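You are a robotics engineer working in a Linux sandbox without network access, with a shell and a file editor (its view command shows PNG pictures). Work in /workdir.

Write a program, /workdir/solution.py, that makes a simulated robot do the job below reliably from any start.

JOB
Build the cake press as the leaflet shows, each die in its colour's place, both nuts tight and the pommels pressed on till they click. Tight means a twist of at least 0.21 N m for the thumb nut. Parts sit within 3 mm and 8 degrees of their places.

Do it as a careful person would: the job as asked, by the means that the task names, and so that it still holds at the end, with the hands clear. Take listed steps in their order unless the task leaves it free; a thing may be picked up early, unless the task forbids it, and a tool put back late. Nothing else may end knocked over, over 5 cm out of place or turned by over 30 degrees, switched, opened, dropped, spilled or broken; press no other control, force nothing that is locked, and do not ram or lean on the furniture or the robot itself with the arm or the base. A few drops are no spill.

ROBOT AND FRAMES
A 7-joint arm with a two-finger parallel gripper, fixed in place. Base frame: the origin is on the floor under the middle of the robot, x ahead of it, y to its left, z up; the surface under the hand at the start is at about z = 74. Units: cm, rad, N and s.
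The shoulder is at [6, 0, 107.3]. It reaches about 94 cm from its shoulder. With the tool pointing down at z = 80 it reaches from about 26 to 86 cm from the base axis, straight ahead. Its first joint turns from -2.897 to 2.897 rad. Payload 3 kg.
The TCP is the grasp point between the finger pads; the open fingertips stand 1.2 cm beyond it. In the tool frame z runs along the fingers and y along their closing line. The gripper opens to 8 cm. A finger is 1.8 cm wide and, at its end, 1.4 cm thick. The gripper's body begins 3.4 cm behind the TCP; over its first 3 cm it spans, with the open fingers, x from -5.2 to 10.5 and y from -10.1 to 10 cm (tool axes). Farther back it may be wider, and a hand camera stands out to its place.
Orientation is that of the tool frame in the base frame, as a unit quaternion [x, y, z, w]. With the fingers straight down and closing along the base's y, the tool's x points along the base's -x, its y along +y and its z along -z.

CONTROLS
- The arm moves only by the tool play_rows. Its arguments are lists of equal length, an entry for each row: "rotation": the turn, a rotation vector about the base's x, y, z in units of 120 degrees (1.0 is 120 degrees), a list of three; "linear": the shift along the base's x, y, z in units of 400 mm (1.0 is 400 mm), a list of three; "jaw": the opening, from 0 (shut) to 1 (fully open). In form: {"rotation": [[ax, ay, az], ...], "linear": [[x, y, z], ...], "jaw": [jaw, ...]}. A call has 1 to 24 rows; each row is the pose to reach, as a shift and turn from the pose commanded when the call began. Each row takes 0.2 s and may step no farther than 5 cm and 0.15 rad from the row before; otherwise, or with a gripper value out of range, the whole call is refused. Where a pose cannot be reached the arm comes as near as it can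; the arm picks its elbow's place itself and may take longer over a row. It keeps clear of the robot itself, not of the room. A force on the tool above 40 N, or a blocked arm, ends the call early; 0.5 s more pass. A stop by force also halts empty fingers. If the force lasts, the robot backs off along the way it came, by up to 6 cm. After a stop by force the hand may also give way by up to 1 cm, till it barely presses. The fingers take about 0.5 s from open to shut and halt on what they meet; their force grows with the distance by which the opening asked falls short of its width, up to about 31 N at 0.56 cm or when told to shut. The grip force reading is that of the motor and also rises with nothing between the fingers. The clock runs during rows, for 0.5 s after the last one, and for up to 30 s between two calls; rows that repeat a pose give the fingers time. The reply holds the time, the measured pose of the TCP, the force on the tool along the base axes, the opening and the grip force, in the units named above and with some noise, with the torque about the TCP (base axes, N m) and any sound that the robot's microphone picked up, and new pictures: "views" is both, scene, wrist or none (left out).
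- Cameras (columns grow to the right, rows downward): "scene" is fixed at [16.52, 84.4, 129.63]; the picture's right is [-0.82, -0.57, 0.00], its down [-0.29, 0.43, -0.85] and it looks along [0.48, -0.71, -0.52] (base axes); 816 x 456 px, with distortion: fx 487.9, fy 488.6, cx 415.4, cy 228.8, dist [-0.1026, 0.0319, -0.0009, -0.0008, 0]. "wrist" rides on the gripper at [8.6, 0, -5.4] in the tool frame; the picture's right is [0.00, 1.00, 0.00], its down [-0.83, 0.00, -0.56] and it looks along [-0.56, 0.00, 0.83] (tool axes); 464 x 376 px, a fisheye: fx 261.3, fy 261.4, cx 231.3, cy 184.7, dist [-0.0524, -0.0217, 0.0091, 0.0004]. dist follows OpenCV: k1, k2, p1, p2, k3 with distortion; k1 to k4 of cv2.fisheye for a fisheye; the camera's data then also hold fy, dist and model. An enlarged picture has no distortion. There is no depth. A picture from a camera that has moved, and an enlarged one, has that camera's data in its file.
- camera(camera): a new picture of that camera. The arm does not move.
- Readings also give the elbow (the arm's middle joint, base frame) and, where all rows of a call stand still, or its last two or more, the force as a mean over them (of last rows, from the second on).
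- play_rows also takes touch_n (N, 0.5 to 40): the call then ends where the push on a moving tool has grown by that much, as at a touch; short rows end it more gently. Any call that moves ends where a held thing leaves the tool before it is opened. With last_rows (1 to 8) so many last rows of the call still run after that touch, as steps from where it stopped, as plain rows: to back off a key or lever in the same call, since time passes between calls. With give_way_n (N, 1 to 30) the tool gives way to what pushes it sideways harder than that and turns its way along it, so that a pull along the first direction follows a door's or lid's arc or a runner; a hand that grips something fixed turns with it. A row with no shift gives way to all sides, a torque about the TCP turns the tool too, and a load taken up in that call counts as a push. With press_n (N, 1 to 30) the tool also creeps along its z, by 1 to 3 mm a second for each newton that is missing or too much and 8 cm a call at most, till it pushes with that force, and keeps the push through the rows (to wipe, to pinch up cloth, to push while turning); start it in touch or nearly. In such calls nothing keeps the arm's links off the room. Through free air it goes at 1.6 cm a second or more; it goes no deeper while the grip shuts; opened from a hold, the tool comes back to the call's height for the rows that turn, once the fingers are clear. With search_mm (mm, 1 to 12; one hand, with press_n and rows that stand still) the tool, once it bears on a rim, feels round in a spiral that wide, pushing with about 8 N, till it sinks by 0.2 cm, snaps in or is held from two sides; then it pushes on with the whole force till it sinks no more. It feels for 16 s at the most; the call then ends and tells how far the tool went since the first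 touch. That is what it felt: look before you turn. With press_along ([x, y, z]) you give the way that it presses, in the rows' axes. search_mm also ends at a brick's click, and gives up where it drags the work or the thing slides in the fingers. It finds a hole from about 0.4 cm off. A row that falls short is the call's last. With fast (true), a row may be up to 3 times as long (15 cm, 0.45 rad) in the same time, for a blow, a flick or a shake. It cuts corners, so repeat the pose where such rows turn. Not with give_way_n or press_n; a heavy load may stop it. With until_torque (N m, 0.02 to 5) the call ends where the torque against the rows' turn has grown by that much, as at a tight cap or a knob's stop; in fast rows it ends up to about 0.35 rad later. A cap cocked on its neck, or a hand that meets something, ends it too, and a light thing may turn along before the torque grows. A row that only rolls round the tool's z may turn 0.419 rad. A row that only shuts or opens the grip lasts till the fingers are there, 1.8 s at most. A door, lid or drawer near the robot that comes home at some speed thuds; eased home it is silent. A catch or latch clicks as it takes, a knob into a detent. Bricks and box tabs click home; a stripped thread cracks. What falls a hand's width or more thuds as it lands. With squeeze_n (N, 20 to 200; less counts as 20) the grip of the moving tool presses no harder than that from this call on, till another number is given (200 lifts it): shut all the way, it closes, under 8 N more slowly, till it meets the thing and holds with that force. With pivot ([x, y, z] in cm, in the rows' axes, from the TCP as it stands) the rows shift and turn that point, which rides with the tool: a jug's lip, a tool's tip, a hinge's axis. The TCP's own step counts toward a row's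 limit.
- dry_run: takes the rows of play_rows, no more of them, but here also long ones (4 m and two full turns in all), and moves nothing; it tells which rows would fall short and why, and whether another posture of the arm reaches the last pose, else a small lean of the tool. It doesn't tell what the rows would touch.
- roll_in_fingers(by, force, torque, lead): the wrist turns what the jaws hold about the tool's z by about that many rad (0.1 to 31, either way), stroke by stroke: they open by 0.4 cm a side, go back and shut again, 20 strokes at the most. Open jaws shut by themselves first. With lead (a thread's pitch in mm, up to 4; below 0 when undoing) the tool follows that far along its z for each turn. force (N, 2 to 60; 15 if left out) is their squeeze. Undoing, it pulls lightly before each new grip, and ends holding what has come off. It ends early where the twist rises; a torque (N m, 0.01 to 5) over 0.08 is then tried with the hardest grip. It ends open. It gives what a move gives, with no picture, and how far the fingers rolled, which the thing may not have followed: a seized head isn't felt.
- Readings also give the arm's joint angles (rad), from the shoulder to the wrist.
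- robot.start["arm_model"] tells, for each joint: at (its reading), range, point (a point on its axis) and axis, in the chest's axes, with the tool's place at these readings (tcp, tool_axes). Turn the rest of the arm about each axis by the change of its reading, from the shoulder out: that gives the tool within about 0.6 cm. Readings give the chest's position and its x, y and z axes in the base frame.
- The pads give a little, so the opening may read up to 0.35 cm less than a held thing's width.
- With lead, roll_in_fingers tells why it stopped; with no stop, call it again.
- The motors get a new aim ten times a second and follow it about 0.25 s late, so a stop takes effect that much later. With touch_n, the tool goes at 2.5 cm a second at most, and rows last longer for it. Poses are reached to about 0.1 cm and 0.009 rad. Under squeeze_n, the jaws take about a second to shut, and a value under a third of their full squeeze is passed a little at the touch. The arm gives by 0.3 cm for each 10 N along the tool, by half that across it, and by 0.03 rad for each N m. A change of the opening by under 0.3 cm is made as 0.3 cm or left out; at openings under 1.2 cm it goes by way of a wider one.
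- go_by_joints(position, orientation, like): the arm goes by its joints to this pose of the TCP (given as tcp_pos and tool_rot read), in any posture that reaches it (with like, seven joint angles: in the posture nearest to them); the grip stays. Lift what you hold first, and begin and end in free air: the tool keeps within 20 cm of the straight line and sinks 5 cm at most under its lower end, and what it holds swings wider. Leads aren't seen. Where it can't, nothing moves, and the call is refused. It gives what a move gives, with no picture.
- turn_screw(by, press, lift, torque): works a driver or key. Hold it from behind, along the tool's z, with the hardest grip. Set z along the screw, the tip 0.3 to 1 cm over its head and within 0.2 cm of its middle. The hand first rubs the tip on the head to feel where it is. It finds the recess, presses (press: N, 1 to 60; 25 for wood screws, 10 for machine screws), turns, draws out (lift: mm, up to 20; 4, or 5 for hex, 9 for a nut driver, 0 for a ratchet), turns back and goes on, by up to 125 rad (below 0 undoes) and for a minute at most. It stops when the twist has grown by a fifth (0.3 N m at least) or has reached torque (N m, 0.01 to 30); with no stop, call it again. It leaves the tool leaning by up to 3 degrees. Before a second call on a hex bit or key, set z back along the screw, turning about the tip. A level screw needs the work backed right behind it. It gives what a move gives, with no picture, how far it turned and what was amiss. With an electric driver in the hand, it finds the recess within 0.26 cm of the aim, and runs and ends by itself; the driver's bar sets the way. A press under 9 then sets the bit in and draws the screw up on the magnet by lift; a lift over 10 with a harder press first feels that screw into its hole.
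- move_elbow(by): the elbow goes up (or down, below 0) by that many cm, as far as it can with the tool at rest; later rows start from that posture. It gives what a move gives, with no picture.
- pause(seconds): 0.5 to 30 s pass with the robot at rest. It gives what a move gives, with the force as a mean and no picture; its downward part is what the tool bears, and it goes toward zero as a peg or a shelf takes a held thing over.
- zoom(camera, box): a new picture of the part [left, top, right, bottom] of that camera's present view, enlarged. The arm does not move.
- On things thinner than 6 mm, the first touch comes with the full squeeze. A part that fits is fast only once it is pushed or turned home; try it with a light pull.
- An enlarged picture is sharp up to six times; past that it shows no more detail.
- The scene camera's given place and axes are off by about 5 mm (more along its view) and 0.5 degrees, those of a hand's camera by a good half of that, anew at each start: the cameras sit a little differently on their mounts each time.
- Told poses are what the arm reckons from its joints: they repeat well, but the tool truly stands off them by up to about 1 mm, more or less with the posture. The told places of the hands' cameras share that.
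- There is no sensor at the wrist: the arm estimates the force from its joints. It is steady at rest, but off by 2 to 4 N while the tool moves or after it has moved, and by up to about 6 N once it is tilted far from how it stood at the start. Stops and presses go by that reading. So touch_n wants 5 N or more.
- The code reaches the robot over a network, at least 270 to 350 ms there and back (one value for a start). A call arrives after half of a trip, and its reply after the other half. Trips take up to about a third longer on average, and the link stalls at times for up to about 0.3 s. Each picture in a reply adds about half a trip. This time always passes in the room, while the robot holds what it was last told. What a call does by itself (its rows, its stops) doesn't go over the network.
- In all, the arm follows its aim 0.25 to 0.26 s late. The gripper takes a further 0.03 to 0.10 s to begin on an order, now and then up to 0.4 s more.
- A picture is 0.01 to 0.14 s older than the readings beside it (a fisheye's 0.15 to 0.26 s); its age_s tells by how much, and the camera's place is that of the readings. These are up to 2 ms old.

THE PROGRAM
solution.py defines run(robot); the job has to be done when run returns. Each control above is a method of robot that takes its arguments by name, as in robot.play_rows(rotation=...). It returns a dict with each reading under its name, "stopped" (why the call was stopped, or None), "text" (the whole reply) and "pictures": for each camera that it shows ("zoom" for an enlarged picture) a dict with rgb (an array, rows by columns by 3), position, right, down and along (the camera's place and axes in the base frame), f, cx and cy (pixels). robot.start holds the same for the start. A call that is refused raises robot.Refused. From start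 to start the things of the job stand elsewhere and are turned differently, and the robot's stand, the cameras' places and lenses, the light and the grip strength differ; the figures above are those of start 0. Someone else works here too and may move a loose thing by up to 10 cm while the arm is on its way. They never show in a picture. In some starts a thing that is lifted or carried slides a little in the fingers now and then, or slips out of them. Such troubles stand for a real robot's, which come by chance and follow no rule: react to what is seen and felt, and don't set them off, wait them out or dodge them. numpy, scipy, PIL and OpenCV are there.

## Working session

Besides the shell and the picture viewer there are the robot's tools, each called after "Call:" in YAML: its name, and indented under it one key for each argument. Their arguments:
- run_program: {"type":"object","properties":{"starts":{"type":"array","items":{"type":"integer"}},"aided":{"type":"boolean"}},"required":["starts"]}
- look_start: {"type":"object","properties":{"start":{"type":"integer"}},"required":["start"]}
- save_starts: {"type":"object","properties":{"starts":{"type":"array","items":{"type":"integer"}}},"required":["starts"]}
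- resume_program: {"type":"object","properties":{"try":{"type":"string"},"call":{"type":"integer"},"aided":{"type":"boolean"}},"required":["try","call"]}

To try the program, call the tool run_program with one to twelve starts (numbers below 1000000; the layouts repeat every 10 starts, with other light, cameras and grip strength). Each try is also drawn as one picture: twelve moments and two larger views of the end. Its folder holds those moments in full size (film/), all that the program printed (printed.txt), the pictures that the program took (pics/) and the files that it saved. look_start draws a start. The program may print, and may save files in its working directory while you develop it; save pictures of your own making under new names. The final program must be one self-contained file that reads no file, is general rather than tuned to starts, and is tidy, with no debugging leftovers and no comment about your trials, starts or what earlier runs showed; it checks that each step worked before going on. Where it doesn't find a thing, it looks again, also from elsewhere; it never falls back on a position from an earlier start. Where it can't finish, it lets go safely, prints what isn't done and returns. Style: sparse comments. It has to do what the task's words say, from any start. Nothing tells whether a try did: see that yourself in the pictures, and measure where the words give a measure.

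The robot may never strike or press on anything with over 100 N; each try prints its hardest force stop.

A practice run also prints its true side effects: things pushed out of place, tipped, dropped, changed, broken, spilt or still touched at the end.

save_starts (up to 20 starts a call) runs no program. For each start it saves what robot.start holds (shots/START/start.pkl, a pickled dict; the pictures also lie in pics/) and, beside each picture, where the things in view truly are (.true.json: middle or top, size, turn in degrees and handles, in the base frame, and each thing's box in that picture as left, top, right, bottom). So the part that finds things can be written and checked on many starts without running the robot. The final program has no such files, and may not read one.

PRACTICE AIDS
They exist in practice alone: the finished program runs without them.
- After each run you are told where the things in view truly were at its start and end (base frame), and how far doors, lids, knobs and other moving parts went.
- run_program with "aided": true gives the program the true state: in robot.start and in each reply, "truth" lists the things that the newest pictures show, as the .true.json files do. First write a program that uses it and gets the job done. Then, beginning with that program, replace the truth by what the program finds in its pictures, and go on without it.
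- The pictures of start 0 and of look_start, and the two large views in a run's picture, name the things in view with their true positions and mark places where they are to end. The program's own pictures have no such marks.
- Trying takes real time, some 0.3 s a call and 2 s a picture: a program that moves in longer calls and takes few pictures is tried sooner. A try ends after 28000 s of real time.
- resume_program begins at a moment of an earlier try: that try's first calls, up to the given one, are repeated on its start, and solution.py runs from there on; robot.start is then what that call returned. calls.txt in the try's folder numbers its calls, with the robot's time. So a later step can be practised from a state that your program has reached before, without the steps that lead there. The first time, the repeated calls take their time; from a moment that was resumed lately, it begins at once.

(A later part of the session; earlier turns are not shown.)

```bash
cd /workdir; cat src/i_bench.py src/j_handle.py
```

```text
class Bench:
    """Gets about over the table and finds things on it."""

    def __init__(self, robot):
        self.arm = Arm(robot)
        self.eye = Eye(self.arm)
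        self.room = Room(self.arm, 74.0)
        self.base = self.held = None
        self.surveyed = False

    def load(self):
        return [(self.held.points().min(0), self.held.points().max(0))] if self.held else []

    def boxes(self):
        return np.array([*hand_boxes(max(self.arm.opening, self.arm.jaw)), *self.load()])

    def travel(self, goal):
        """Goes over everything to the goal; what is left of the way down near things is felt."""
        limits = self.boxes(), self.room.obstacles(), 2.0, 5.0 if self.held else 11.3
        near = self.room.lifted(goal, *limits)
        self.arm.go(*self.room.route(self.arm.aim, goal, *limits), near, step=3.0 if self.held else 4.5)
        if near.p[2] > goal.p[2] + 0.01:
            self.arm.creep(goal)

    def all_round(self, point):
        """Choices of the hand's turn at a point, the middling ones first."""
        return [(self.arm.at(point, twist), 0.1 * abs(twist - 0.3) + 0.2 * (twist > 2.9))
                for twist in np.radians(np.arange(-100, 191, 5))]

    def wide_view(self, pose):
        self.travel(pose)
        self.arm.raise_elbow()
        return Ground(self.eye.look(), self.room.table)

    def overview(self, radius, bearing):
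        """A wide picture from high up, with the camera at this radius."""
        pose = self.arm.at(level(self.arm.shoulder + radius * heading(bearing), 0), lean=np.radians(-10))
        return self.wide_view(pose.moved(level(pose.p, self.room.table + 45) - pose.out(self.eye.in_tool.p)))

    def look_over(self, place):
        """A wide picture of the table round a place."""
        arm, room = self.arm, self.room
        radius = np.clip(apart(place, arm.shoulder) - 9, 30, 72)
        spot = level(arm.shoulder + radius * heading(arm.bearing(place)), room.table + 27)
        return self.wide_view(room.lifted(arm.at(spot), self.boxes(), room.obstacles(), 3))

    def tour(self, shift=0.0):
        """The places from which overviews show the whole table."""
        middle = self.arm.bearing(self.base.pose.p) + shift
        return [(radius, middle + np.radians(angle))
                for radius, angles in ((27, (-50, 0, 50)), (58, (56, 28, 0, -28, -56))) for angle in angles]

    def find_base(self):
        start, best = np.clip(self.arm.bearing(self.arm.pose.p), -0.9, 0.9) * 0.6, (0.0, None)
        self.arm.go(self.arm.pose.moved(max(self.room.table + 38 - self.arm.pose.p[2], 0) * Z))
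        for radius, step in itertools.product((50, 30), (0, -1, 1, -2, 2, -3, 3)):
            ground = self.overview(radius, start + 0.5 * step * (1 if start > 0 else -1))
            best = max(best, ground.slab(STAND), key=lambda found: found[0])
            if best[0] > 0.75:
                break
        if best[0] < 0.5:
            raise Trouble('the base was not found')
        self.base = Thing(STAND, best[1])
        self.room.things = [self.base]

    def see_base(self, shape, pose, reach, spin):
        view = self.eye.look(Thing(STAND, pose).points())
        return view, *search(view, shape, pose.spun(spin, 0.012), [1, 1, 0.5, 0.01, 0.01, 0.03],
                             [(X, reach), (Y, reach)], 0.15)

    def gauge(self):
        """Finds the base, feels how high it is, and calibrates the camera on it."""
        self.find_base()
        arm, base = self.arm, self.base
        self.travel(arm.at(base.pose.p - 4 * heading(arm.bearing(base.pose.p)) + 32 * Z))
        sights = [self.see_base(BASE, base.pose.moved(0, spin * Z), 1.5, 0.048) for spin in (0, np.pi)]
        _, pose, support = max(sights, key=lambda sight: sight[2])
        if support < 0.4:
            raise Trouble('the base does not look as the leaflet shows it')
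        base.pose = Pose(pose.p, turn(pose.yaw * Z))
        base.pose.p[2] = self.feel(base.pose.out([0, 2.5, 0]))
        self.room.table = base.pose.p[2] - BASE_THICK
        sights = []
        for twist, along, height in ((-90, 0, 19), (-45, 6, 28), (0, -9, 19), (0, 9, 19), (0, 0, 32),
                                     (45, -6, 28), (90, 0, 19), (135, 6, 24), (180, -6, 19)):
            goal = arm.at(base.pose.out([along, 0, height]), np.radians(twist))
            goal = goal.moved(3 * goal.R[:, 0])
            if arm.reaches(goal, 1):
                self.travel(goal)
                view, pose, support = self.see_base(BASE, base.pose, 0.9, 0.012)
                sights += [(view, pose)] * (support > 0.45)
        if len(sights) < 5:
            raise Trouble('the camera could not be calibrated')
        base.pose, miss = self.eye.calibrate(sights, base.pose)
        note('calibrated', len(sights), miss, self.eye.in_tool.p, np.degrees(turn_of(self.eye.mount.R)), base.pose.p, np.degrees(base.pose.yaw))

    def feel(self, point):
        """Touches a level face with the shut fingertips and returns its height."""
        arm = self.arm
        goal = self.room.best(self.all_round(point + 1.4 * Z), hand_boxes(0))
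        if not goal:
            raise Trouble('the base is out of reach')
        arm.grip(0)
        self.travel(goal.moved(0.8 * Z))
        touched = arm.follow([goal.moved(-1.0 * Z)], 0.08, touch_n=5)
        height = arm.pose.p[2] - 1.2
        note('feel', touched, arm.pose.p, arm.reading['wrist_force'], point)
        arm.go(goal.moved(4 * Z))
        arm.jaw = 8.0
        if not touched:
            raise Trouble('the base was not felt where it was seen')
        return height

    def follow_base(self):
        """Finds the base anew, in case it has been shifted with what is on it."""
        arm, old = self.arm, self.base.pose
        _, pose = self.overview(max(apart(old.p, arm.shoulder) - 14, 27), arm.bearing(old.p)).slab(STAND)
        if not pose or apart(pose.p, old.p) > 15:
            raise Trouble('the base was not found again')
        pose, views = Pose(level(pose.p, old.p[2]), turn(wrap(pose.yaw - old.yaw, np.pi) * Z) @ old.R), []
        for twist, reach, spin in ((0, 1.8, 0.06), (np.pi, 0.45, 0.012)):
            goal = arm.at(pose.p + 26 * Z, twist)
            self.travel(goal.moved(3 * goal.R[:, 0]))
            view, pose, _ = self.see_base(BASE_RIM, pose, reach, spin)
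            pose = Pose(level(pose.p, old.p[2]), turn(pose.yaw * Z))
            views.append(view)
        pose, support = fit(views, BASE_RIM, pose, [1, 1, 0, 0, 0, 0.03])
        note('base again', support, pose.p - old.p, np.degrees(pose.yaw - old.yaw))
        if support < 0.4:
            raise Trouble('the base was not found again')
        if np.greater(pose.gap(old), (0.08, 0.006)).any():
            for thing in self.room.things:
                if thing.fitted or thing is self.base:
                    thing.pose = pose @ old.inverse() @ thing.pose

    def inspect(self, kinds, place, least=0.45):
        """Looks closely at a place on the table and returns the part that is there, or None.
        At first all parts stand upright; one that turns up later may lie any way up."""
        stray = self.surveyed
        reach = max(1.5, kinds[0].height / 3) if stray else 0.9
        extent = np.vstack([ball(place + k.height / 2 * Z, 0.9 + k.shape.radius) for k in kinds]
                           + [ball(place + k.height * Z, 1.4) for k in kinds]
                           + [ball(place + Z, reach + max(k.shape.radius, k.height / 2)) for k in kinds if stray])
        view, fits = self.eye.look(extent), []
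        for kind in kinds:
            for tilt in kind.rests if stray else (0,):
                count = int(14 * max(kind.shape.radius, kind.height / 2)) + 6 if tilt % 180 else 1
                poses = [kind.resting(place, turn(2 * np.pi * i / count * Z) @ turn(np.radians(tilt) * Y))
                         for i in range(count)]
                pose, support = search(view, kind.shape, poses, [1, 1, 0.08, 0, 0, 0.2 * (count > 1)],
                                       [(X, reach), (Y, reach)], reach / 9)
                evidence = (support - 0.45) * len(view.edges(kind.shape, pose)[0])
                fits.append((evidence, Thing(kind, pose, stray=stray, support=support)))
        note('inspect', place, [(t.kind.name, round(np.degrees(t.pose.tilt)), round(t.support, 2), round(e)) for e, t in fits])
        _, thing = max(fits, key=lambda f: f[0])
        return thing if thing.support > least else None

    def take_stock(self, ground):
        """Brings the room up to date with a wide picture."""
        room, sightings, tried = self.room, ground.rounds(), []
        for kind in filter(room.lacks, (PLATE, BAR)):
            score, pose = ground.slab(kind)
            room.things += [Thing(kind, pose)] * (score > 0.72)
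        for thing in [t for t in room.things if self.surveyed and t.kind in ROUND and not t.fitted and not t.stray]:
            there = any(kind is thing.kind and apart(place, thing.pose.p) < 1 for _, kind, place in sightings)
            if not there and ground.view.shows(thing.points(), 12).all():
                room.strike(thing)
                room.enter(self.inspect([thing.kind], thing.pose.p))
        for score, _, place in sightings:
            if score < 0.52 or any(t.covers(place, 0.3) for t in room.things) or any(apart(place, p) < 2 for p in tried):
                continue
            tried.append(place)
            kinds = list(dict.fromkeys(k for s, k, p in sightings if apart(p, place) < 1.2 and s > score - 0.15))
            if not self.surveyed or room.wooden(place):
                room.enter(self.inspect(kinds, place))
            elif any(map(room.lacks, kinds)):
                room.enter(self.inspect(kinds, place, 0.7))
        for kind in filter(room.lacks, ROUND if self.surveyed else ()):
            for place in ground.patches(kind, room.wooden(ground.points), room.things):
                if room.lacks(kind):
                    room.enter(self.inspect([kind], place, 0.5))
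        room.learn(ground)

    def survey(self):
        """Looks over the whole table, a second time if a part is lacking, and keeps the best finds of each kind."""
        room = self.room
        for shift in (0, 0.25):
            for stop in self.tour(shift) if any(map(room.lacks, (*ROUND, PLATE, BAR))) else ():
                self.take_stock(self.overview(*stop))
        for kind in ROUND:
            for thing in sorted(room.loose(kind), key=lambda t: -t.support)[kind.count:]:
                note('pruned', kind.name, thing.pose.p, thing.support)
                room.things.remove(thing)
        self.surveyed = True


class Handler(Bench):
    """Picks parts up, stands them upright and sets them down."""
    # How far the hand can lean next to the table, with its camera or with its cable box downward.
    LEANS = {1: np.radians(29), -1: np.radians(49)}

    def refind(self, thing):
        """Looks over the place where a part was last seen, and returns it as it lies now."""
        room, place = self.room, level(thing.middle, self.room.table)
        ground = self.look_over(place)
        if thing.kind.length or thing.stray:
            room.strike(thing)
        if thing.stray:
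            room.enter(self.inspect([thing.kind], place))
        self.take_stock(ground)
        if not room.loose(thing.kind):
            raise Trouble(f'the {thing.kind.name} is no longer where it was seen')
        return min(room.loose(thing.kind), key=lambda t: apart(t.middle, place))

    def hunt(self, kind):
        """Looks over the table, the nearest places first, until a loose part of this kind shows."""
        arm = self.arm
        here = arm.pose.out(self.eye.in_tool.p) - arm.shoulder
        for stop in sorted(self.tour() + self.tour(0.25), key=lambda s: apart((s[0] + 10) * heading(s[1]), here)):
            self.take_stock(self.overview(*stop))
            if self.room.loose(kind):
                return
        raise Trouble(f'no {kind.name} was found')

    def gape(self, kind):
        return min(kind.width + (2.2 if kind is PLUNGERS else 1.5), 8)

    def standing_grasps(self, thing):
        """Sets of (pose, cost) choices: upright first, then leaning more and more."""
        kind, arm = thing.kind, self.arm
        point = thing.pose.p + (kind.tips + 1.2) * Z
        if kind.length:
            twists = thing.pose.yaw - arm.bearing(point) + np.pi * np.arange(-2, 3)
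            for lean in (0, 0.06, -0.06):
                yield [(arm.at(point, twist, lean), 0.1 * abs(twist - 0.3)) for twist in twists if -2 < twist < 3.5]
            return
        upright = self.all_round(point)
        yield upright
        for lean in np.radians([8, 15, 22, 30, 37, 44]):
            height = max(kind.tips + 0.9, 0.2 + 1.2 * np.cos(lean) + 0.9 * np.sin(lean))
            yield [(Pose(thing.pose.p + height * Z, hand.R @ turn(side * lean * Y)), cost)
                   for hand, cost in upright for side in (1, -1)]

    def fallen_grasps(self, thing):
        """Choices that lean toward the part's top end, so that the hand can turn it upright."""
        tilt, axis, choices = thing.pose.tilt, thing.pose.R[:, 2], []
        waist = thing.pose.out(thing.kind.waist * Z)
        bearings = np.radians(np.arange(0, 360, 15)) if tilt > 2.9 else [np.arctan2(axis[1], axis[0])]
        for bearing, (side, most) in itertools.product(bearings, self.LEANS.items()):
            wanted = most * min(tilt / sum(self.LEANS.values()), 1)
            for lean in np.linspace(0, wanted, 7):
                R = turn((bearing + np.pi * (side > 0)) * Z) @ DOWN @ turn(-side * lean * Y)
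                height = max(waist[2], self.room.table + 0.15 + 1.2 * np.cos(lean) + 0.9 * np.sin(lean))
                choices.append((Pose(level(waist, height), R), 12 * (wanted - lean)))
        yield choices

    def grasp_for(self, thing, margin=0.15):
        boxes = hand_boxes(self.gape(thing.kind))
        sets = self.fallen_grasps(thing) if thing.fallen else self.standing_grasps(thing)
        return next(filter(None, (self.room.best(choices, boxes, [thing], margin) for choices in sets)), None)

    def sight(self, thing, reach):
        """Fits a part that lies on the table in a close picture."""
        kind, pose, axes = thing.kind, thing.pose, [(X, reach), (Y, reach)]
        view = self.eye.look(np.vstack([thing.points() + shift for shift in ball(0 * Z, reach + 0.3)]))
        if not kind.length:
            lying = 0.3 < pose.tilt < 2.9
            return search(view, kind.shape, pose.spun(0.3 * lying, 0.1),
                          [1, 1, 0.02 if thing.fallen else 0.1, 0, 0, 0.2 * lying], axes, 0.07)
        found = search(view, kind.shape, pose.spun(0.048, 0.012), [1, 1, 0.1, 0, 0, 0.04], axes, 0.12)
        if found[1] < 0.7:
            # After a fall it may lie higher or lower, or with one end on something.
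            poses = [spun for rise in grid((Z, 1.2, 0.6)) for tipped in pose.moved(rise).spun(0.06, 0.03, pose.R[:, 1])
                     for spun in tipped.spun(0.06, 0.02)]
            found = max(found, search(view, kind.shape, poses, [1, 1, 0.5, 0.04, 0.04, 0.04], axes, 0.2),
                        key=lambda f: f[1])
        return found

    def retreat(self, thing, hand):
        """How far the hand has to draw back for the fingertips to be clear of a part."""
        if hand.R[2, 2] > -0.9 or thing.fallen:
            return 3.0
        return thing.kind.height - thing.kind.tips

    def pick(self, thing):
        arm, room, kind = self.arm, self.room, thing.kind
        arm.jaw = self.gape(kind)
        for rise, reach in ((9, 1.3), (1.2, 0.5)) if kind.length else ((1.2, 0.9),):
            grasp = self.grasp_for(thing)
            if not grasp:
                raise Trouble(f'the hand cannot get at the {kind.name}')
            back = Pose(-(self.retreat(thing, grasp) + rise) * Z)
            with arm.trying(grasp):
                self.travel(grasp @ back)
            pose, support = self.sight(thing, reach)
            note('sight', kind.name, support, pose.p - thing.pose.p, np.degrees(turn_of(pose.R @ thing.pose.R.T)), np.degrees(arm.stance(grasp)[3:]))
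            if support < 0.5:
                thing.stray = not kind.length
                raise Trouble(f'the {kind.name} is no longer where it was seen')
            grasp, thing.pose = pose @ thing.pose.inverse() @ grasp, pose
        with arm.trying(grasp):
            arm.go(grasp @ back, step=1)
            arm.creep(grasp)
        arm.grip(0)
        note('grip', arm.opening, arm.reading['grasp_force'])
        if not -0.4 < arm.opening - kind.width < 0.2:
            thing.stray = not kind.length
            arm.grip(self.gape(kind))
            raise Trouble(f'the grasp missed the {kind.name}')
        inside = arm.pose.inverse() @ thing.pose
        self.held, arm.loaded = Thing(kind, inside.moved(-inside.out(kind.waist * Z)[1] * Y), stray=thing.stray), True
        room.strike(thing)
        if kind is PLATE and room.lacks(REST) and thing.pose.p[2] > room.table + 0.6:
            room.things.append(Thing(REST, thing.pose.moved(-REST.height * Z)))
        arm.creep(grasp.moved(1.5 * Z))
        self.check_hold()

    def check_hold(self, strict=True):
        """Measures how the part sits in the fingers."""
        held, kind, hand = self.held, self.held.kind, self.arm.pose
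        points, (x, y, z) = held.points(), hand.R.T
        view = self.eye.look(hand.out(np.vstack([points + shift for shift in ball(0 * Z, 0.5)])))
        spread = [0.3, 0.1, 0.3, 0.01, 0.06, 0.02 * bool(kind.length)]
        pose, support = search(view, kind.shape, [hand @ held.pose], spread, [(x, 0.5), (z, 0.5)], 0.06, hand.R)
        if support < 0.65:
            poses = [tipped @ held.pose for tipped in hand.spun(0.5, 0.04 if kind.length else 0.1, y)]
            slid = search(view, kind.shape, poses, spread, [(x, 1.5), (z, 1.5)], 0.1, hand.R)
            pose, support = slid if slid[1] > support + 0.08 else (pose, support)
        inside = hand.inverse() @ pose
        note('hold', kind.name, support, inside.p, inside.p - held.pose.p, np.degrees(turn_of(inside.R @ held.pose.R.T)), self.arm.opening)
        if support > 0.4 and self.arm.opening > kind.width - 0.5:
            held.pose = inside
        elif strict:
            raise Trouble(f'the {kind.name} does not sit right in the fingers')

    def holds_well(self):
        """Whether the part stands in line with the fingers and about where they took it."""
        pose, kind = self.held.pose, self.held.kind
        x, _, z = pose.into(0 * Z)
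        return pose.R[2, 2] < -0.998 and abs(x) < 0.8 and -0.3 < z - kind.tips - 1.2 < 0.6

    def holding(self, pose):
        """The hand's pose that puts the held part at this pose."""
        return pose @ self.held.pose.inverse()

    def let_go(self, fitted):
        arm, held = self.arm, self.held
        thing = Thing(held.kind, arm.pose @ held.pose, fitted)
        self.held, arm.loaded = None, False
        self.room.things.append(thing)
        arm.grip(min(arm.opening + 1.2, 8))
        arm.creep(arm.aim @ Pose(-(self.retreat(thing, arm.aim) + 0.8) * Z))
        return thing

    def ways_down(self):
        """The held part's turn as it can be set down, and as it will then come to rest; the most upright first."""
        held, kind, hand = self.held, self.held.kind, self.arm.pose
        upright = turn(np.arctan2(-hand.R[0, 1], hand.R[1, 1]) * Z) @ DOWN
        hull, ways = corners(hand_boxes(self.arm.opening)), []
        for lean in np.radians(np.arange(-75, 75.1, 0.5)):
            pose = kind.resting(0 * Z, upright @ turn(lean * Y) @ held.pose.R)
            rest = min(np.radians(kind.rests), key=lambda tilt: abs(tilt - pose.tilt))
            if abs(pose.tilt - rest) < 0.28 and self.holding(pose).out(hull)[:, 2].min() > 0.1:
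                side = unit(np.cross(Z, pose.R[:, 2]))
                ways.append((rest, abs(pose.tilt - rest), pose.R, turn((rest - pose.tilt) * side) @ pose.R))
        ways.sort(key=lambda way: way[:2])
        return [way[2:] for _, same in itertools.groupby(ways, lambda way: way[0]) for way in list(same)[:36:9]]

    def place_for(self, R, settled):
        """A free place for the held part, turned by R, from which the hand can take it well in its turn."""
        arm, room, kind = self.arm, self.room, self.held.kind
        here, free, choices = level((arm.pose @ self.held.pose).p, room.table), room.open_table(), []
        outline = self.held.outline()[::3] @ R.T if kind.length else np.zeros((1, 3))
        plain = self.holding(Pose(here, R)).R[2, 2] < -0.99 and settled[2, 2] > 0.99
        spins = (0, -0.2, 0.2, -0.5, 0.5) if kind.length else (0,) if plain else np.arange(-5, 7) * np.pi / 6
        for place in here + grid((X, 45, 1.5), (Y, 45, 1.5)):
            for spin in spins if 33 < apart(place, arm.shoulder) < 75 else ():
                spun = turn((arm.bearing(place) - arm.bearing(here) + spin) * Z)
                gap = free(place + outline @ spun.T) - (0 if kind.length else kind.shape.radius)
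                if gap > 1.5:
                    choices.append((0.1 * apart(place, here) + abs(spin) / 2 - min(gap, 5 if plain else 11), place, spun))
        choices = sorted(choices, key=lambda choice: choice[0])
        boxes = hand_boxes(self.gape(kind))
        with room.imagining(self.press_before(kind)):
            for margin in (1.5, 0.3):
                usable = ((place, spun) for _, place, spun in choices[:2000]
                          if room.best([(self.holding(kind.resting(place, spun @ R)), 0)], boxes, margin=margin))
                for place, spun in itertools.islice(usable, 80):
                    thing = Thing(kind, kind.resting(place, spun @ settled))
                    choices_then = next(self.fallen_grasps(thing) if thing.fallen else self.standing_grasps(thing))
                    if room.best([choice for choice in choices_then if choice[1] < 1], boxes, margin=margin):
                        return kind.resting(place, spun @ R), thing
        return None

    def press_before(self, kind):
        return []

    def park(self):
        """Sets the held part down on a free place, as nearly upright as the hand can turn it."""
        arm, room = self.arm, self.room
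        found = next(filter(None, (self.place_for(*way) for way in self.ways_down())), None)
        if not found:
            raise Trouble(f'there is no free place for the {self.held.kind.name}')
        pose, settled = found
        settled.stray = not settled.kind.length and (self.held.stray or pose.tilt > 0.1)
        hand = self.holding(pose)
        note('park', pose.p, np.degrees(pose.tilt), np.degrees(settled.pose.tilt), np.degrees(arm.stance(hand)[3:]))
        with arm.trying(hand):
            self.travel(hand.moved(1.5 * Z))
        self.check_hold(strict=False)
        arm.follow([hand.moved(-2.4 * Z)], 0.16, touch_n=5)
        note('set down', (arm.pose @ self.held.pose).p - pose.p, arm.reading['stopped'], arm.reading['joint angles'])
        thing = self.let_go(False)
        thing.pose, thing.stray = settled.pose.moved(level(thing.pose.p - pose.p, 0)), settled.stray
        return thing

    def clear_way(self, thing):
        """Moves the nearest loose part aside if that is what keeps the hand from this one."""
        others = [t for t in self.room.things if t is not thing and not t.fitted and t.kind not in (STAND, REST)]
        for other in sorted(others, key=lambda t: apart(t.middle, thing.middle))[:4]:
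            if self.grasp_for(other):
                self.pick(self.refind(other))
                self.park()
                return
        raise Trouble(f'the hand cannot get at the {thing.kind.name}')

    def fetch(self, kind):
        """Ends with a part of this kind held well."""
        for _ in range(8):
            if not self.room.loose(kind):
                self.hunt(kind)
            thing = self.refind(min(self.room.loose(kind), key=lambda t: (
                not self.grasp_for(t), t.fallen, apart(t.middle, self.base.pose.p))))
            if not self.grasp_for(thing):
                self.clear_way(thing)
                continue
            self.pick(thing)
            if self.holds_well():
                return
            self.park()
        raise Trouble(f'the {kind.name} could not be stood upright')
```

```bash
cd /workdir; cat src/k_job.py; for f in build.sh harness.py state.py t_job.py t_drop.py off.py pics.py sheet.py ed.py common.py; do echo "#### $f"; cat dev/$f; done
```

```text
@dataclass
class Step:
    """One part going on; heights are those of its underside over the base's top."""
    kind: Kind
    along: float
    seat: float
    rims: tuple             # heights at which it has to enter something, the first one first
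    top: object             # what shows of it when it sits
    target: object = STUD   # what shows of its seat
    target_at: float = 0.0
    tap: float = 0.0        # the opening at which the fingertips can press on it

    @property
    def entry(self):
        return self.rims[0]


def leaflet():
    stations, stem_top = (0, -PITCH, PITCH), RED.height + PLUNGERS.height
    bar_top = SHOULDER + BAR.height
    return [Step(PLATE, 0, 0, (STUD_TOP, SHOULDER), PLATE.shape),
            *(Step(kind, x, 0, (PLATE.height, PEG.height), DIE_TOP, PEG)
              for kind, x in zip((RED, YELLOW, GREEN), stations)),
            *(Step(TUBES, x, 0, (RED.height, PLATE.height), TUBE_TOP, DIE_TOP, tap=3.4) for x in stations),
            *(Step(PLUNGERS, x, RED.height, (TUBES.height,), STEM_TOP, TUBE_TOP) for x in stations),
            Step(BAR, 0, SHOULDER, (stem_top, STUD_TOP), BAR.shape),
            *(Step(BUSHES, x, bar_top - 1.04, (stem_top, bar_top), FLANGE, STEM_TOP, RED.height, 1.4) for x in stations),
            *(Step(NUTS, x, bar_top, (STUD_TOP,), NUT) for x in (-SPAN, SPAN)),
            *(Step(POMMELS, x, stem_top - 1.2, (stem_top,), POMMEL, STEM_TOP, RED.height) for x in stations)]


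class Builder(Handler):
    """Puts the press together."""
    TWIST, LEAD = 0.32, 1.25

    def __init__(self, robot):
        super().__init__(robot)
        self.mislaid = None

    def seat_of(self, step):
        return self.base.pose @ Pose(np.array([step.along, 0, step.seat]))

    def press_before(self, kind):
        """The press as it will stand when the last part of this kind is fetched."""
        steps = leaflet()
        last = max(i for i, step in enumerate(steps) if step.kind is kind)
        return [Thing(step.kind, self.seat_of(step), True) for step in steps[:last]]

    def make_room(self):
        """Moves the parts aside that the growing press would keep the hand from."""
        room, kinds = self.room, list(dict.fromkeys(step.kind for step in leaflet()))
        for i, kind in enumerate(kinds):
            for thing in room.loose(kind):
                gone = [t for earlier in kinds[:i] for t in room.loose(earlier)]
                with room.imagining(self.press_before(kind), gone):
                    hemmed_in = not self.grasp_for(thing, 0.8)
                if hemmed_in and thing in room.things and self.grasp_for(thing):
                    note('make room', kind.name, thing.pose.p)
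                    self.pick(self.refind(thing))
                    self.park()

    def at_seat(self, step, hands, opening):
        """Of the hand's poses at a seat, the one that leaves it most room."""
        seat, twists = self.seat_of(step), [self.arm.stance(hand)[3] for hand in hands]
        hand = self.room.best([(h, 0.1 * abs(t - 0.3) + 0.2 * (t > 2.9)) for h, t in zip(hands, twists)],
                              hand_boxes(opening), [t for t in self.room.things if t.fitted and t.covers(seat.p, 0)])
        if not hand:
            raise Trouble(f'the hand has no room to fit the {step.kind.name}')
        return hand

    def turns(self, step, pose):
        spins = (0, 180) if step.kind.length else range(0, 360, 5)
        return [pose.moved(0, np.radians(spin) * Z) for spin in spins]

    def aim(self, step):
        """Measures, from just beside it, where the held part has to go."""
        kind, base, arm = step.kind, self.base.pose, self.arm
        hands = [self.holding(pose) for pose in self.turns(step, self.seat_of(step))]
        hand = self.at_seat(step, hands, min(kind.width + 1.2, 8))
        seat, along, (x, y, _) = hand @ self.held.pose, step.along, hand.R.T
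        aside = -4.5 * x
        if kind.length:
            along, aside = SPAN * np.sign(x @ base.R[:, 0]), 9 * x + 6 * y * np.sign(y @ (arm.shoulder - hand.p))
        hand = hand.moved(aside + (step.entry - step.seat + 2.5) * Z)
        self.travel(self.room.lifted(hand, self.boxes(), self.room.obstacles(unknown=False), 2.0))
        target = base @ Pose(np.array([along, 0, step.target_at]))
        centre = level(target.p, base.p[2] + (STUD_TOP if kind.length else step.entry))
        view = self.eye.look(ball(centre, min(step.target.radius, kind.width / 2) + 0.9), self.load())
        pose, support = search(view, step.target, [target], [0.5, 0.5, 0.05, 0, 0, 0], [(X, 0.45), (Y, 0.45)], 0.04)
        note('target', kind.name, support, base.R.T @ (pose.p - target.p), np.degrees(arm.stance(hand)[3]))
        if support < 0.4 or (kind.length and apart(pose.p, target.p) > 0.25):
            raise Trouble(f'the seat of the {kind.name} is not as expected')
        return seat if kind.length else seat.moved(pose.p - target.p)

    def height(self):
        return (self.arm.pose @ self.held.pose).p[2] - self.base.pose.p[2]

    def at_height(self, pose, height):
        """The hand's pose that holds the part straight over this pose, at a height above the base."""
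        return self.holding(Pose(level(pose.p, self.base.pose.p[2] + height), pose.R))

    def on_rim(self, step):
        return any(-0.25 < self.height() - rim < 0.2 for rim in step.rims)

    def bear_down(self, goal, force):
        """Goes down to the goal and on, until the hand pushes with this force."""
        arm = self.arm
        goal = goal.moved(-(0.4 + 0.06 * force) * Z)
        return arm.follow([goal], max(0.12, arm.aim.gap(goal)[0] / 23.5), touch_n=force)

    def lower(self, step, seat):
        """Threads the held part onto its seat and pushes it home; tells whether it has gone in."""
        arm, centre = self.arm, Pose(self.seat_of(step).p, seat.R)
        self.travel(self.at_height(seat, step.entry + 1.0))
        self.check_hold()
        if not self.holds_well():
            raise Trouble(f'the {step.kind.name} has slid in the fingers')
        arm.go(self.at_height(seat, step.entry + 0.35), step=0.4)
        path = [self.at_height(seat, step.entry - 0.3)]
        if step.kind is BUSHES:
            # The stem has some play: the bush draws it into the middle of the bar's hole.
            seat = centre
            path += [self.at_height(seat, step.rims[1] + 0.6)]
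        if step.entry - step.seat > 3:
            path += [self.at_height(seat, max(step.seat + 1, step.rims[1] + 0.4))]
        if not arm.follow(path, 0.14, touch_n=6):
            self.bear_down(self.holding(seat), 6)
        note('lowered', step.kind.name, self.height() - step.seat, (arm.pose @ self.held.pose).p - seat.p, arm.reading['wrist_force'])
        for _ in step.rims:
            if self.on_rim(step):
                arm.play([arm.aim] * 3, press_n=12, search_mm=2.5)
                note('searched', self.height() - step.seat, (arm.pose @ self.held.pose).p - seat.p, arm.reading['stopped'])
        if step.kind is not NUTS and step.seat + 0.12 < self.height() < step.entry - 0.1:
            self.bear_down(self.at_height(arm.pose @ self.held.pose, step.seat), 24)
            note('pushed', self.height() - step.seat, (arm.pose @ self.held.pose).p - seat.p, arm.sounds)
            if self.height() < step.seat + 0.3:
                arm.go(arm.aim.moved(level(self.holding(centre).p - arm.aim.p, 0.05)), step=0.1)
        if step.seat - 0.4 < self.height() < step.rims[-1] - 0.25:
            return True
        arm.creep(arm.aim.moved((step.entry + 1.0 - self.height()) * Z))
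        return False

    def seen_on_seat(self, step, thing):
        """Looks at a part that was put on, and returns by how much it stands proud."""
        seat = Pose(self.seat_of(step).p, thing.pose.R)
        rise = min(step.entry - step.seat, 2.0)
        points = Thing(step.kind, seat).points()
        points = points[points[:, 2] > seat.p[2] + step.kind.height - 2]
        view = self.eye.look(np.vstack([points + shift for shift in ball(rise / 2 * Z, 0.3 + rise / 2)]))
        pose, support = search(view, step.top, [seat.moved((rise / 2 - 0.1) * Z)], [0.1, 0.1, 0.3, 0, 0, 0.01],
                               [(X, 0.16), (Y, 0.16), (Z, rise / 2 + 0.2)], 0.08)
        note('seated', step.kind.name, support, self.base.pose.R.T @ (pose.p - seat.p))
        if support < 0.45 or apart(pose.p, seat.p) > 0.4:
            self.room.things.remove(thing)
            self.mislaid = seat.p
            raise Trouble(f'the {step.kind.name} is not on its seat')
        thing.pose = pose
        return pose.p[2] - seat.p[2]

    def hover(self, step, point, opening):
        """Brings the fingertips over a point of the press, and returns the pose in which they touch it."""
        arm, hand = self.arm, Pose(point + 1.2 * Z, self.base.pose.R @ DOWN)
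        hand = self.at_seat(step, self.turns(step, hand), opening)
        arm.jaw = opening
        self.travel(hand.moved(Z))
        return hand

    def tap(self, step, thing, force):
        """Presses on a part with the fingertips; returns by how much it then stands proud."""
        point = thing.pose.out([PITCH / 2 * bool(step.kind.length), 0, step.kind.height])
        hand = self.hover(step, point, step.tap)
        self.bear_down(hand.moved((self.seat_of(step).p[2] - thing.pose.p[2]) * Z), force)
        note('tapped', self.arm.pose.p - hand.p, self.arm.sounds)
        self.arm.go(hand.moved(0.8 * Z), step=0.5)
        self.arm.grip(min(step.kind.width + 1.2, 8))
        return self.seen_on_seat(step, thing)

    def screw(self, step, thing):
        """Runs a nut down its stud until it bears on the bar with the wanted twist."""
        arm, by = self.arm, 25
        for _ in range(8):
            grasp = Pose(level(self.seat_of(step).p, thing.pose.p[2] + NUTS.tips + 1.2),
                         turn(swing(arm.aim.R[:, 2], -Z)) @ arm.aim.R)
            arm.creep(Pose(level(grasp.p, arm.aim.p[2]), grasp.R))
            arm.creep(grasp)
            stopped = arm.call('roll_in_fingers', by=by, force=15, torque=self.TWIST, lead=np.copysign(self.LEAD, by))
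            note('rolled', arm.reading['fingers rolled'], stopped, arm.reading['ft_torque'], arm.sounds)
            arm.grip(NUTS.width + 1.2)
            proud, tight = self.seen_on_seat(step, thing), 'torque asked' in str(stopped)
            if tight and proud < 0.2:
                arm.creep(arm.aim.moved(2.5 * Z))
                return
            by = -7 if tight and by > 0 else 25
        raise Trouble('the thumb nut did not come tight')

    def finish(self, step, thing):
        """Checks a part that is on its seat, and does what it still takes to make it fast."""
        proud = self.seen_on_seat(step, thing)
        if step.kind is NUTS:
            return self.screw(step, thing)
        for force in (30, 38):
            if proud > 0.15 or (step.kind is POMMELS and 'snap' not in self.arm.sounds):
                proud = self.tap(step, thing, force)
        if proud > 0.25:
            self.pick(thing)
            raise Trouble(f'the {step.kind.name} did not go home')

    def on_seat(self, step):
        return next((t for t in self.room.things
                     if t.kind is step.kind and t.fitted and apart(t.pose.p, self.seat_of(step).p) < 2), None)

    def fit_part(self, step):
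        seat = self.seat_of(step)
        if not self.on_seat(step) and self.mislaid is not None and apart(self.mislaid, seat.p) < 6:
            self.room.things.append(Thing(step.kind, seat, True))
        thing = self.on_seat(step)
        if thing:
            self.hover(step, seat.p + (min(step.entry - step.seat, 2) + step.kind.height) * Z, min(step.kind.width + 1.2, 8))
        else:
            self.fetch(step.kind)
            self.arm.sounds = ''
            if not any(self.lower(step, self.aim(step)) for _ in range(2)):
                raise Trouble(f'the {step.kind.name} did not go onto its seat')
            thing = self.let_go(True)
        self.finish(step, thing)
#### build.sh
#!/bin/bash
# build.sh [extra file]: development build
cd /workdir && cat src/[a-y]_*.py dev/state.py $1 dev/harness.py > solution.py && python -c "import ast;ast.parse(open('/workdir/solution.py').read())"
#### harness.py


# ---- development only ----
import pickle as _pk, time as _tm
_T0 = _tm.time(); _N = [0]; _LOG = []
def _fmt(a):
    if isinstance(a, (float, np.floating)): return f'{a:.3f}'.rstrip('0').rstrip('.')
    if isinstance(a, (list, tuple, np.ndarray)): return '[' + ' '.join(_fmt(x) for x in a) + ']'
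    if isinstance(a, Pose): return _fmt(a.p) + _fmt(np.round(np.degrees(turn_of(a.R)), 2))
    return str(a)
def note(*a):
    with open('log.txt', 'a') as f: f.write(f'#{_C[0]} ' + ' '.join(_fmt(x) for x in a) + '\n')
def _overlay(v, shape, pose):
    im = np.clip(v.rgb * min(2.0, 110 / v.rgb.mean()), 0, 255).astype(np.uint8)
    P, N = v.edges(shape, pose)
    if len(P):
        o, w = v.offsets(P, N, 2); ok = (abs(o) < max(1.1 * v.pixel(P), .015)) & (w > .2)
        for u, g in zip(v.project(P), ok): cv2.circle(im, tuple(np.round(u * 16).astype(int)), 16, (0, 255, 255) if g else (255, 0, 255), -1, cv2.LINE_AA, 4)
    return im
_search = search
def search(view, shape, pose, *a, **k):
    r = _search(view, shape, pose, *a, **k)
    im = _overlay(view, shape, r[0]); _N[0] += 1
    cv2.putText(im, f'#{_C[0]} {r[1]:.2f}', (4, 20), 0, .7, (255, 255, 0), 2)
    cv2.imwrite(f'fit_{_C[0]:04d}_{_N[0]:03d}.jpg', im[..., ::-1])
    return r
_C = [0]
class _Spy:
    def __init__(s, r): s._r = r; s.start = r.start; s.Refused = r.Refused
    def __getattr__(s, n):
        f = getattr(s._r, n)
        def g(**k):
            _C[0] += 1
            r = f(**k)
            with open('raw.txt', 'a') as o:
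                o.write(f"#{_C[0]} {n} {len(k.get('jaw', []))} { {a: b for a, b in k.items() if a not in ('jaw', 'linear', 'rotation', 'box')} } " + ' '.join(_fmt(r.get(x)) for x in ('clock', 'tcp_pos', 'wrist_force', 'opening', 'grasp_force', 'joint angles', 'stopped') if x in r) + '\n')
            with open('texts.txt', 'a') as o: o.write(f"#{_C[0]} {n}\n{r['text']}\n")
            return r
        return g
_run = run
def run(robot):
    try: _run(_Spy(robot))
    finally: note('end', _tm.time() - _T0, _tm.process_time())
#### state.py

_KINDS = {k.name: k for k in (*ROUND, PLATE, BAR, STAND, REST)}
def _dump(b, name):
    import pickle
    th = lambda t: (t.kind.name, t.pose.p, t.pose.R, t.fitted)
    pickle.dump(dict(mount=(b.eye.mount.p, b.eye.mount.R), axes=b.eye.axes, lens=(b.eye.lens, b.eye.distortion, b.eye.size), table=b.room.table, things=[th(t) for t in b.room.things],
        held=th(b.held) if b.held else None, seen=b.room.seen, wood=b.room.wood, clutter=b.room.clutter, aim=(b.arm.aim.p, b.arm.aim.R), jaw=b.arm.jaw, shoulder=b.arm.shoulder), open(name, 'wb'))
    note('checkpoint', name)
def _load(robot, name, cls):
    import pickle
    d = pickle.load(open(name, 'rb')); th = lambda t: Thing(_KINDS[t[0]], Pose(t[1], t[2]), t[3])
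    b = cls.__new__(cls); a = b.arm = Arm.__new__(Arm); e = b.eye = Eye.__new__(Eye)
    a.robot, a.reading, a.jaw, a.aim, a.shoulder = robot, robot.start, d['jaw'], Pose(*d['aim']), d['shoulder']
    if 'tcp_pos' not in a.reading: a.reading = robot.pause(seconds=0.5)
    if a.aim.gap(a.pose)[0] > 0.5: note('DIVERGED', a.aim.p, a.pose.p); a.aim = a.pose
    e.arm, e.axes, e.mount = a, d['axes'], Pose(*d['mount']); e.lens, e.distortion, e.size = d['lens']
    r = b.room = Room(a, d['table']); r.things = [th(t) for t in d['things']]; r.seen, r.wood, r.clutter = d['seen'], d['wood'], d['clutter']
    b.base = [t for t in r.things if t.kind is STAND][0]; b.held = th(d['held']) if d['held'] else None
    return b
#### t_job.py

RESUME = None
ROOM = False
def run(robot):
    if RESUME:
        b = _load(robot, RESUME[0], Builder)
    else:
        b = Builder(robot)
        b.find_base(); b.gauge(); b.survey()
    if ROOM or not RESUME: b.make_room()
    for i, step in enumerate(leaflet()):
        if RESUME and i < RESUME[1]: continue
        _dump(b, f'state{i:02d}.pkl')
        for attempt in range(3):
            try: b.fit_part(step); break
            except Trouble as e:
                note('TROUBLE', e); _dump(b, 'trouble.pkl'); robot.camera(camera='scene')
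                if b.held and b.arm.opening > b.held.kind.width - 0.5: return
                b.recover()
        else: return
#### t_drop.py

def run(robot):
    b = Builder(robot); arm, room = b.arm, b.room
    b.find_base(); b.gauge(); b.survey()
    _dump(b, 'state00.pkl')
    arm.go(arm.at(np.array([55, 0, 100.])))
    for r, twist, lean, az in ((55, 180, 50, 0), (55, 180, 70, 0), (45, 180, 60, 0), (55, 0, -50, 0), (55, 0, 50, 90), (70, 0, -30, 0)):
        st = [r, 0, room.table + 3, np.radians(twist), *np.radians(lean) * heading(np.radians(az) - np.pi / 2)[:2]]
        a = arm.stance(arm.aim)
        rows = [arm.posed(s) for s in np.linspace(a, st, 9)[1:]]
        res = robot.dry_run(linear=[((row.p - arm.aim.p) / 40).tolist() for row in rows], rotation=[(turn_of(row.R @ arm.aim.R.T) / np.radians(120)).tolist() for row in rows], jaw=[1] * 8)
        note('dry', r, twist, lean, az, arm.reaches(rows[-1]), {k: v for k, v in res.items() if k != 'pictures'})
    plan = [(BUSHES, 0, 7), (BUSHES, 65, 4), (BUSHES, 100, 5), (POMMELS, 0, 7), (POMMELS, 70, 3), (POMMELS, 100, 4), (PLUNGERS, 0, 6), (PLUNGERS, 45, 2),
            (NUTS, 45, 3), (NUTS, 110, 4), (RED, 115, 4), (GREEN, 90, 1), (TUBES, 85, 0.7), (YELLOW, 0, 9)]
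    for n, (kind, angle, height) in enumerate(plan):
        try:
            thing = min(b.loose(kind), key=lambda t: apart(t.pose.p, arm.shoulder))
            thing = b.refind(thing); place = thing.pose.p.copy()
            lean = min(angle / 2, 45) if kind is not PLUNGERS else 0
            if lean > 20:
                def leaned(t, margin=0.15):
                    for l in np.radians([lean, 35, 28, 20, 10, 0]):
                        centre = t.pose.p + max(kind.tips + 0.7, 0.2 + 1.2 * np.cos(l) + 0.9 * abs(np.sin(l))) * Z
                        g = room.best([(arm.at(centre, tw, l), 0) for tw in (np.pi, 0)], hand_boxes(b.gape(kind)), [t], margin)
                        if g: return g
                b.grasp_for = leaned
            try: b.pick(thing)
            finally: b.__dict__.pop('grasp_for', None)
            st = arm.stance(arm.aim); l0 = np.linalg.norm(st[4:])
            arm.go(arm.aim.moved(14 * Z))
            up = arm.at(arm.aim.p, st[3], max(l0 - np.radians(angle), np.radians(-62)))
            arm.go(up)
            low = min((arm.aim @ b.held.pose).out(b.held.outline())[:, 2].min(), arm.aim.out(np.array([c for box in hand_boxes(5)[:8] for c in itertools.product(*box.T)]))[:, 2].min())
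            arm.follow([arm.aim.moved((room.table + height - low) * Z)], 0.5, touch_n=8)
            note('DROP', n, kind.name, np.degrees((arm.pose @ b.held.pose).tilt), arm.pose.p, arm.reading['joint angles'], arm.aim.gap(arm.pose))
            b.held = None; arm.grip(8); note('heard', arm.reading.get('heard'))
            arm.go(arm.aim.moved(10 * Z))
            spot = level(arm.shoulder + np.clip(apart(place, arm.shoulder) - 9, 30, 72) * heading(arm.bearing(place)), room.table + 27)
            b.travel(arm.at(spot)); arm.raise_elbow()
            b.eye.look(); note('WIDE', n, kind.name, place)
            _dump(b, f'state{n + 1:02d}.pkl')
            b.eye.look(ball(place + Z, 6)); note('ZOOM', n)
            room.things.append(Thing(kind, Pose(place), True))
        except Trouble as e:
            note('TROUBLE', n, e); b.held = None; arm.grip(8); arm.follow([arm.aim.moved(6 * Z)], 0.5, touch_n=8)
    for radius, angles in ((27, (-50, 0, 50)), (58, (56, 28, 0, -28, -56))):
        for angle in angles:
            b.overview(radius, arm.bearing(b.base.pose.p) + np.radians(angle)); note('OVER')
#### off.py
# offline: load a state without a robot
import sys; sys.path.insert(0,'/workdir/dev')
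from common import *
exec(open('/workdir/dev/state.py').read())
def note(*a): print(*a)
class Fake:
    def __init__(s, name):
        d=pickle.load(open(name,'rb'))
        s.start=dict(tcp_pos=d['aim'][0], tool_rot=Rotation.from_matrix(d['aim'][1]).as_quat(), opening=d['jaw'])
def load(name): return _load(Fake(name), name, Builder)
#### pics.py
# offline access to a run's enlarged pictures by call number
import sys; sys.path.insert(0,'/workdir/dev')
exec(open('/workdir/dev/off.py').read())
import re, os
from PIL import Image
MARGIN=.08
def views(run):
    calls=[]; tcp=None
    for l in open(f'{run}/raw.txt'):
        n=int(l.split()[0][1:])
        if ' zoom ' in l: calls.append((n,tcp,op))
        elif ' camera ' not in l and ' dry_run ' not in l:
            m=re.search(r'\} [\d.]+ \[([^\]]*)\] \[[^\]]*\] ([\d.]+)',l); tcp=np.array(m.group(1).split(),float); op=float(m.group(2))
    fs=sorted(glob.glob(f'{run}/pics/*_zoom.png'),key=lambda f:int(os.path.basename(f).split('_')[0]))
    assert len(fs)==len(calls),(len(fs),len(calls))
    d=pickle.load(open(sorted(glob.glob(f'{run}/state*.pkl'))[-1],'rb')); mount=Pose(*d['mount'])
    def get(n):
        i=[c[0] for c in calls].index(n); s=json.load(open(fs[i][:-3]+'json')); s['rgb']=np.array(Image.open(fs[i]).convert('RGB'))
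        t=Pose(calls[i][1],told(s).R); hand=Pose(t.p,t.R@d['axes'].T); cam=t@mount
        boxes=hand_boxes(calls[i][2])[:6]+np.array([[-MARGIN],[MARGIN]]); eye=hand.into(cam.p)
        def hidden(places):
            rays = hand.into(places) - eye
            cuts = (boxes[:, :, None] - eye) / np.where(np.abs(rays) < 1e-9, 1e-9, rays)
            enter, leave = cuts.min(1).max(-1), cuts.max(1).min(-1)
            return ((enter < np.minimum(leave, 1)) & (leave > 0)).any(0)
        v=View(s,cam,hidden); v.hand=hand
        return v
    return get,d
def centre_at(v,z):
    r=v.pose.R@np.r_[(v.size/2-v.centre)/v.f,1]; return v.pose.p+r*(z-v.pose.p[2])/r[2]
#### sheet.py
import sys,glob,cv2,re
sys.path.insert(0,'/workdir/dev')
from mont import montage
d=sys.argv[1]; lo,hi=int(sys.argv[2]),int(sys.argv[3]); size=int(sys.argv[4]) if len(sys.argv)>4 else 400
fs=[f for f in sorted(glob.glob(d+'/fit_*.jpg')) if lo<=int(re.search(r'fit_(\d+)',f).group(1))<=hi]
montage([cv2.imread(f)[...,::-1] for f in fs],'/tmp/m0.png',min(len(fs),max(1,1650//size)),size=size)
#### ed.py
def edit(p,*pairs):
    p='/workdir/'+p; s=open(p).read()
    for a,b in pairs:
        assert s.count(a)==1,(p,a,s.count(a))
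        s=s.replace(a,b)
    open(p,'w').write(s)
#### common.py
import sys, glob, pickle, json
src=''.join(open(f).read() for f in sorted(glob.glob('/workdir/src/[a-y]_*.py')))
exec(compile(src,'src','exec'))
from mont import montage
def told(s): return Pose(np.array(s['position'],float),Rotation.from_matrix(np.array([s['right'],s['down'],s['along']]).T).as_matrix())
def overlay(v,shape,pose,k=1):
    im=np.clip(v.rgb*min(2.0,110/v.rgb.mean()),0,255).astype(np.uint8)
    im=cv2.resize(im,None,fx=k,fy=k,interpolation=cv2.INTER_CUBIC)
    P,N=v.edges(shape,pose)
    if len(P):
        o,w=v.offsets(P,N,2); ok=(abs(o)<max(1.1*v.pixel(P),.015))&(w>.2)
        for u,g in zip(v.project(P),ok): cv2.circle(im,tuple(np.round(((u+.5)*k-.5)*16).astype(int)),16,(0,255,255) if g else (255,0,255),-1,cv2.LINE_AA,4)
    return im
```

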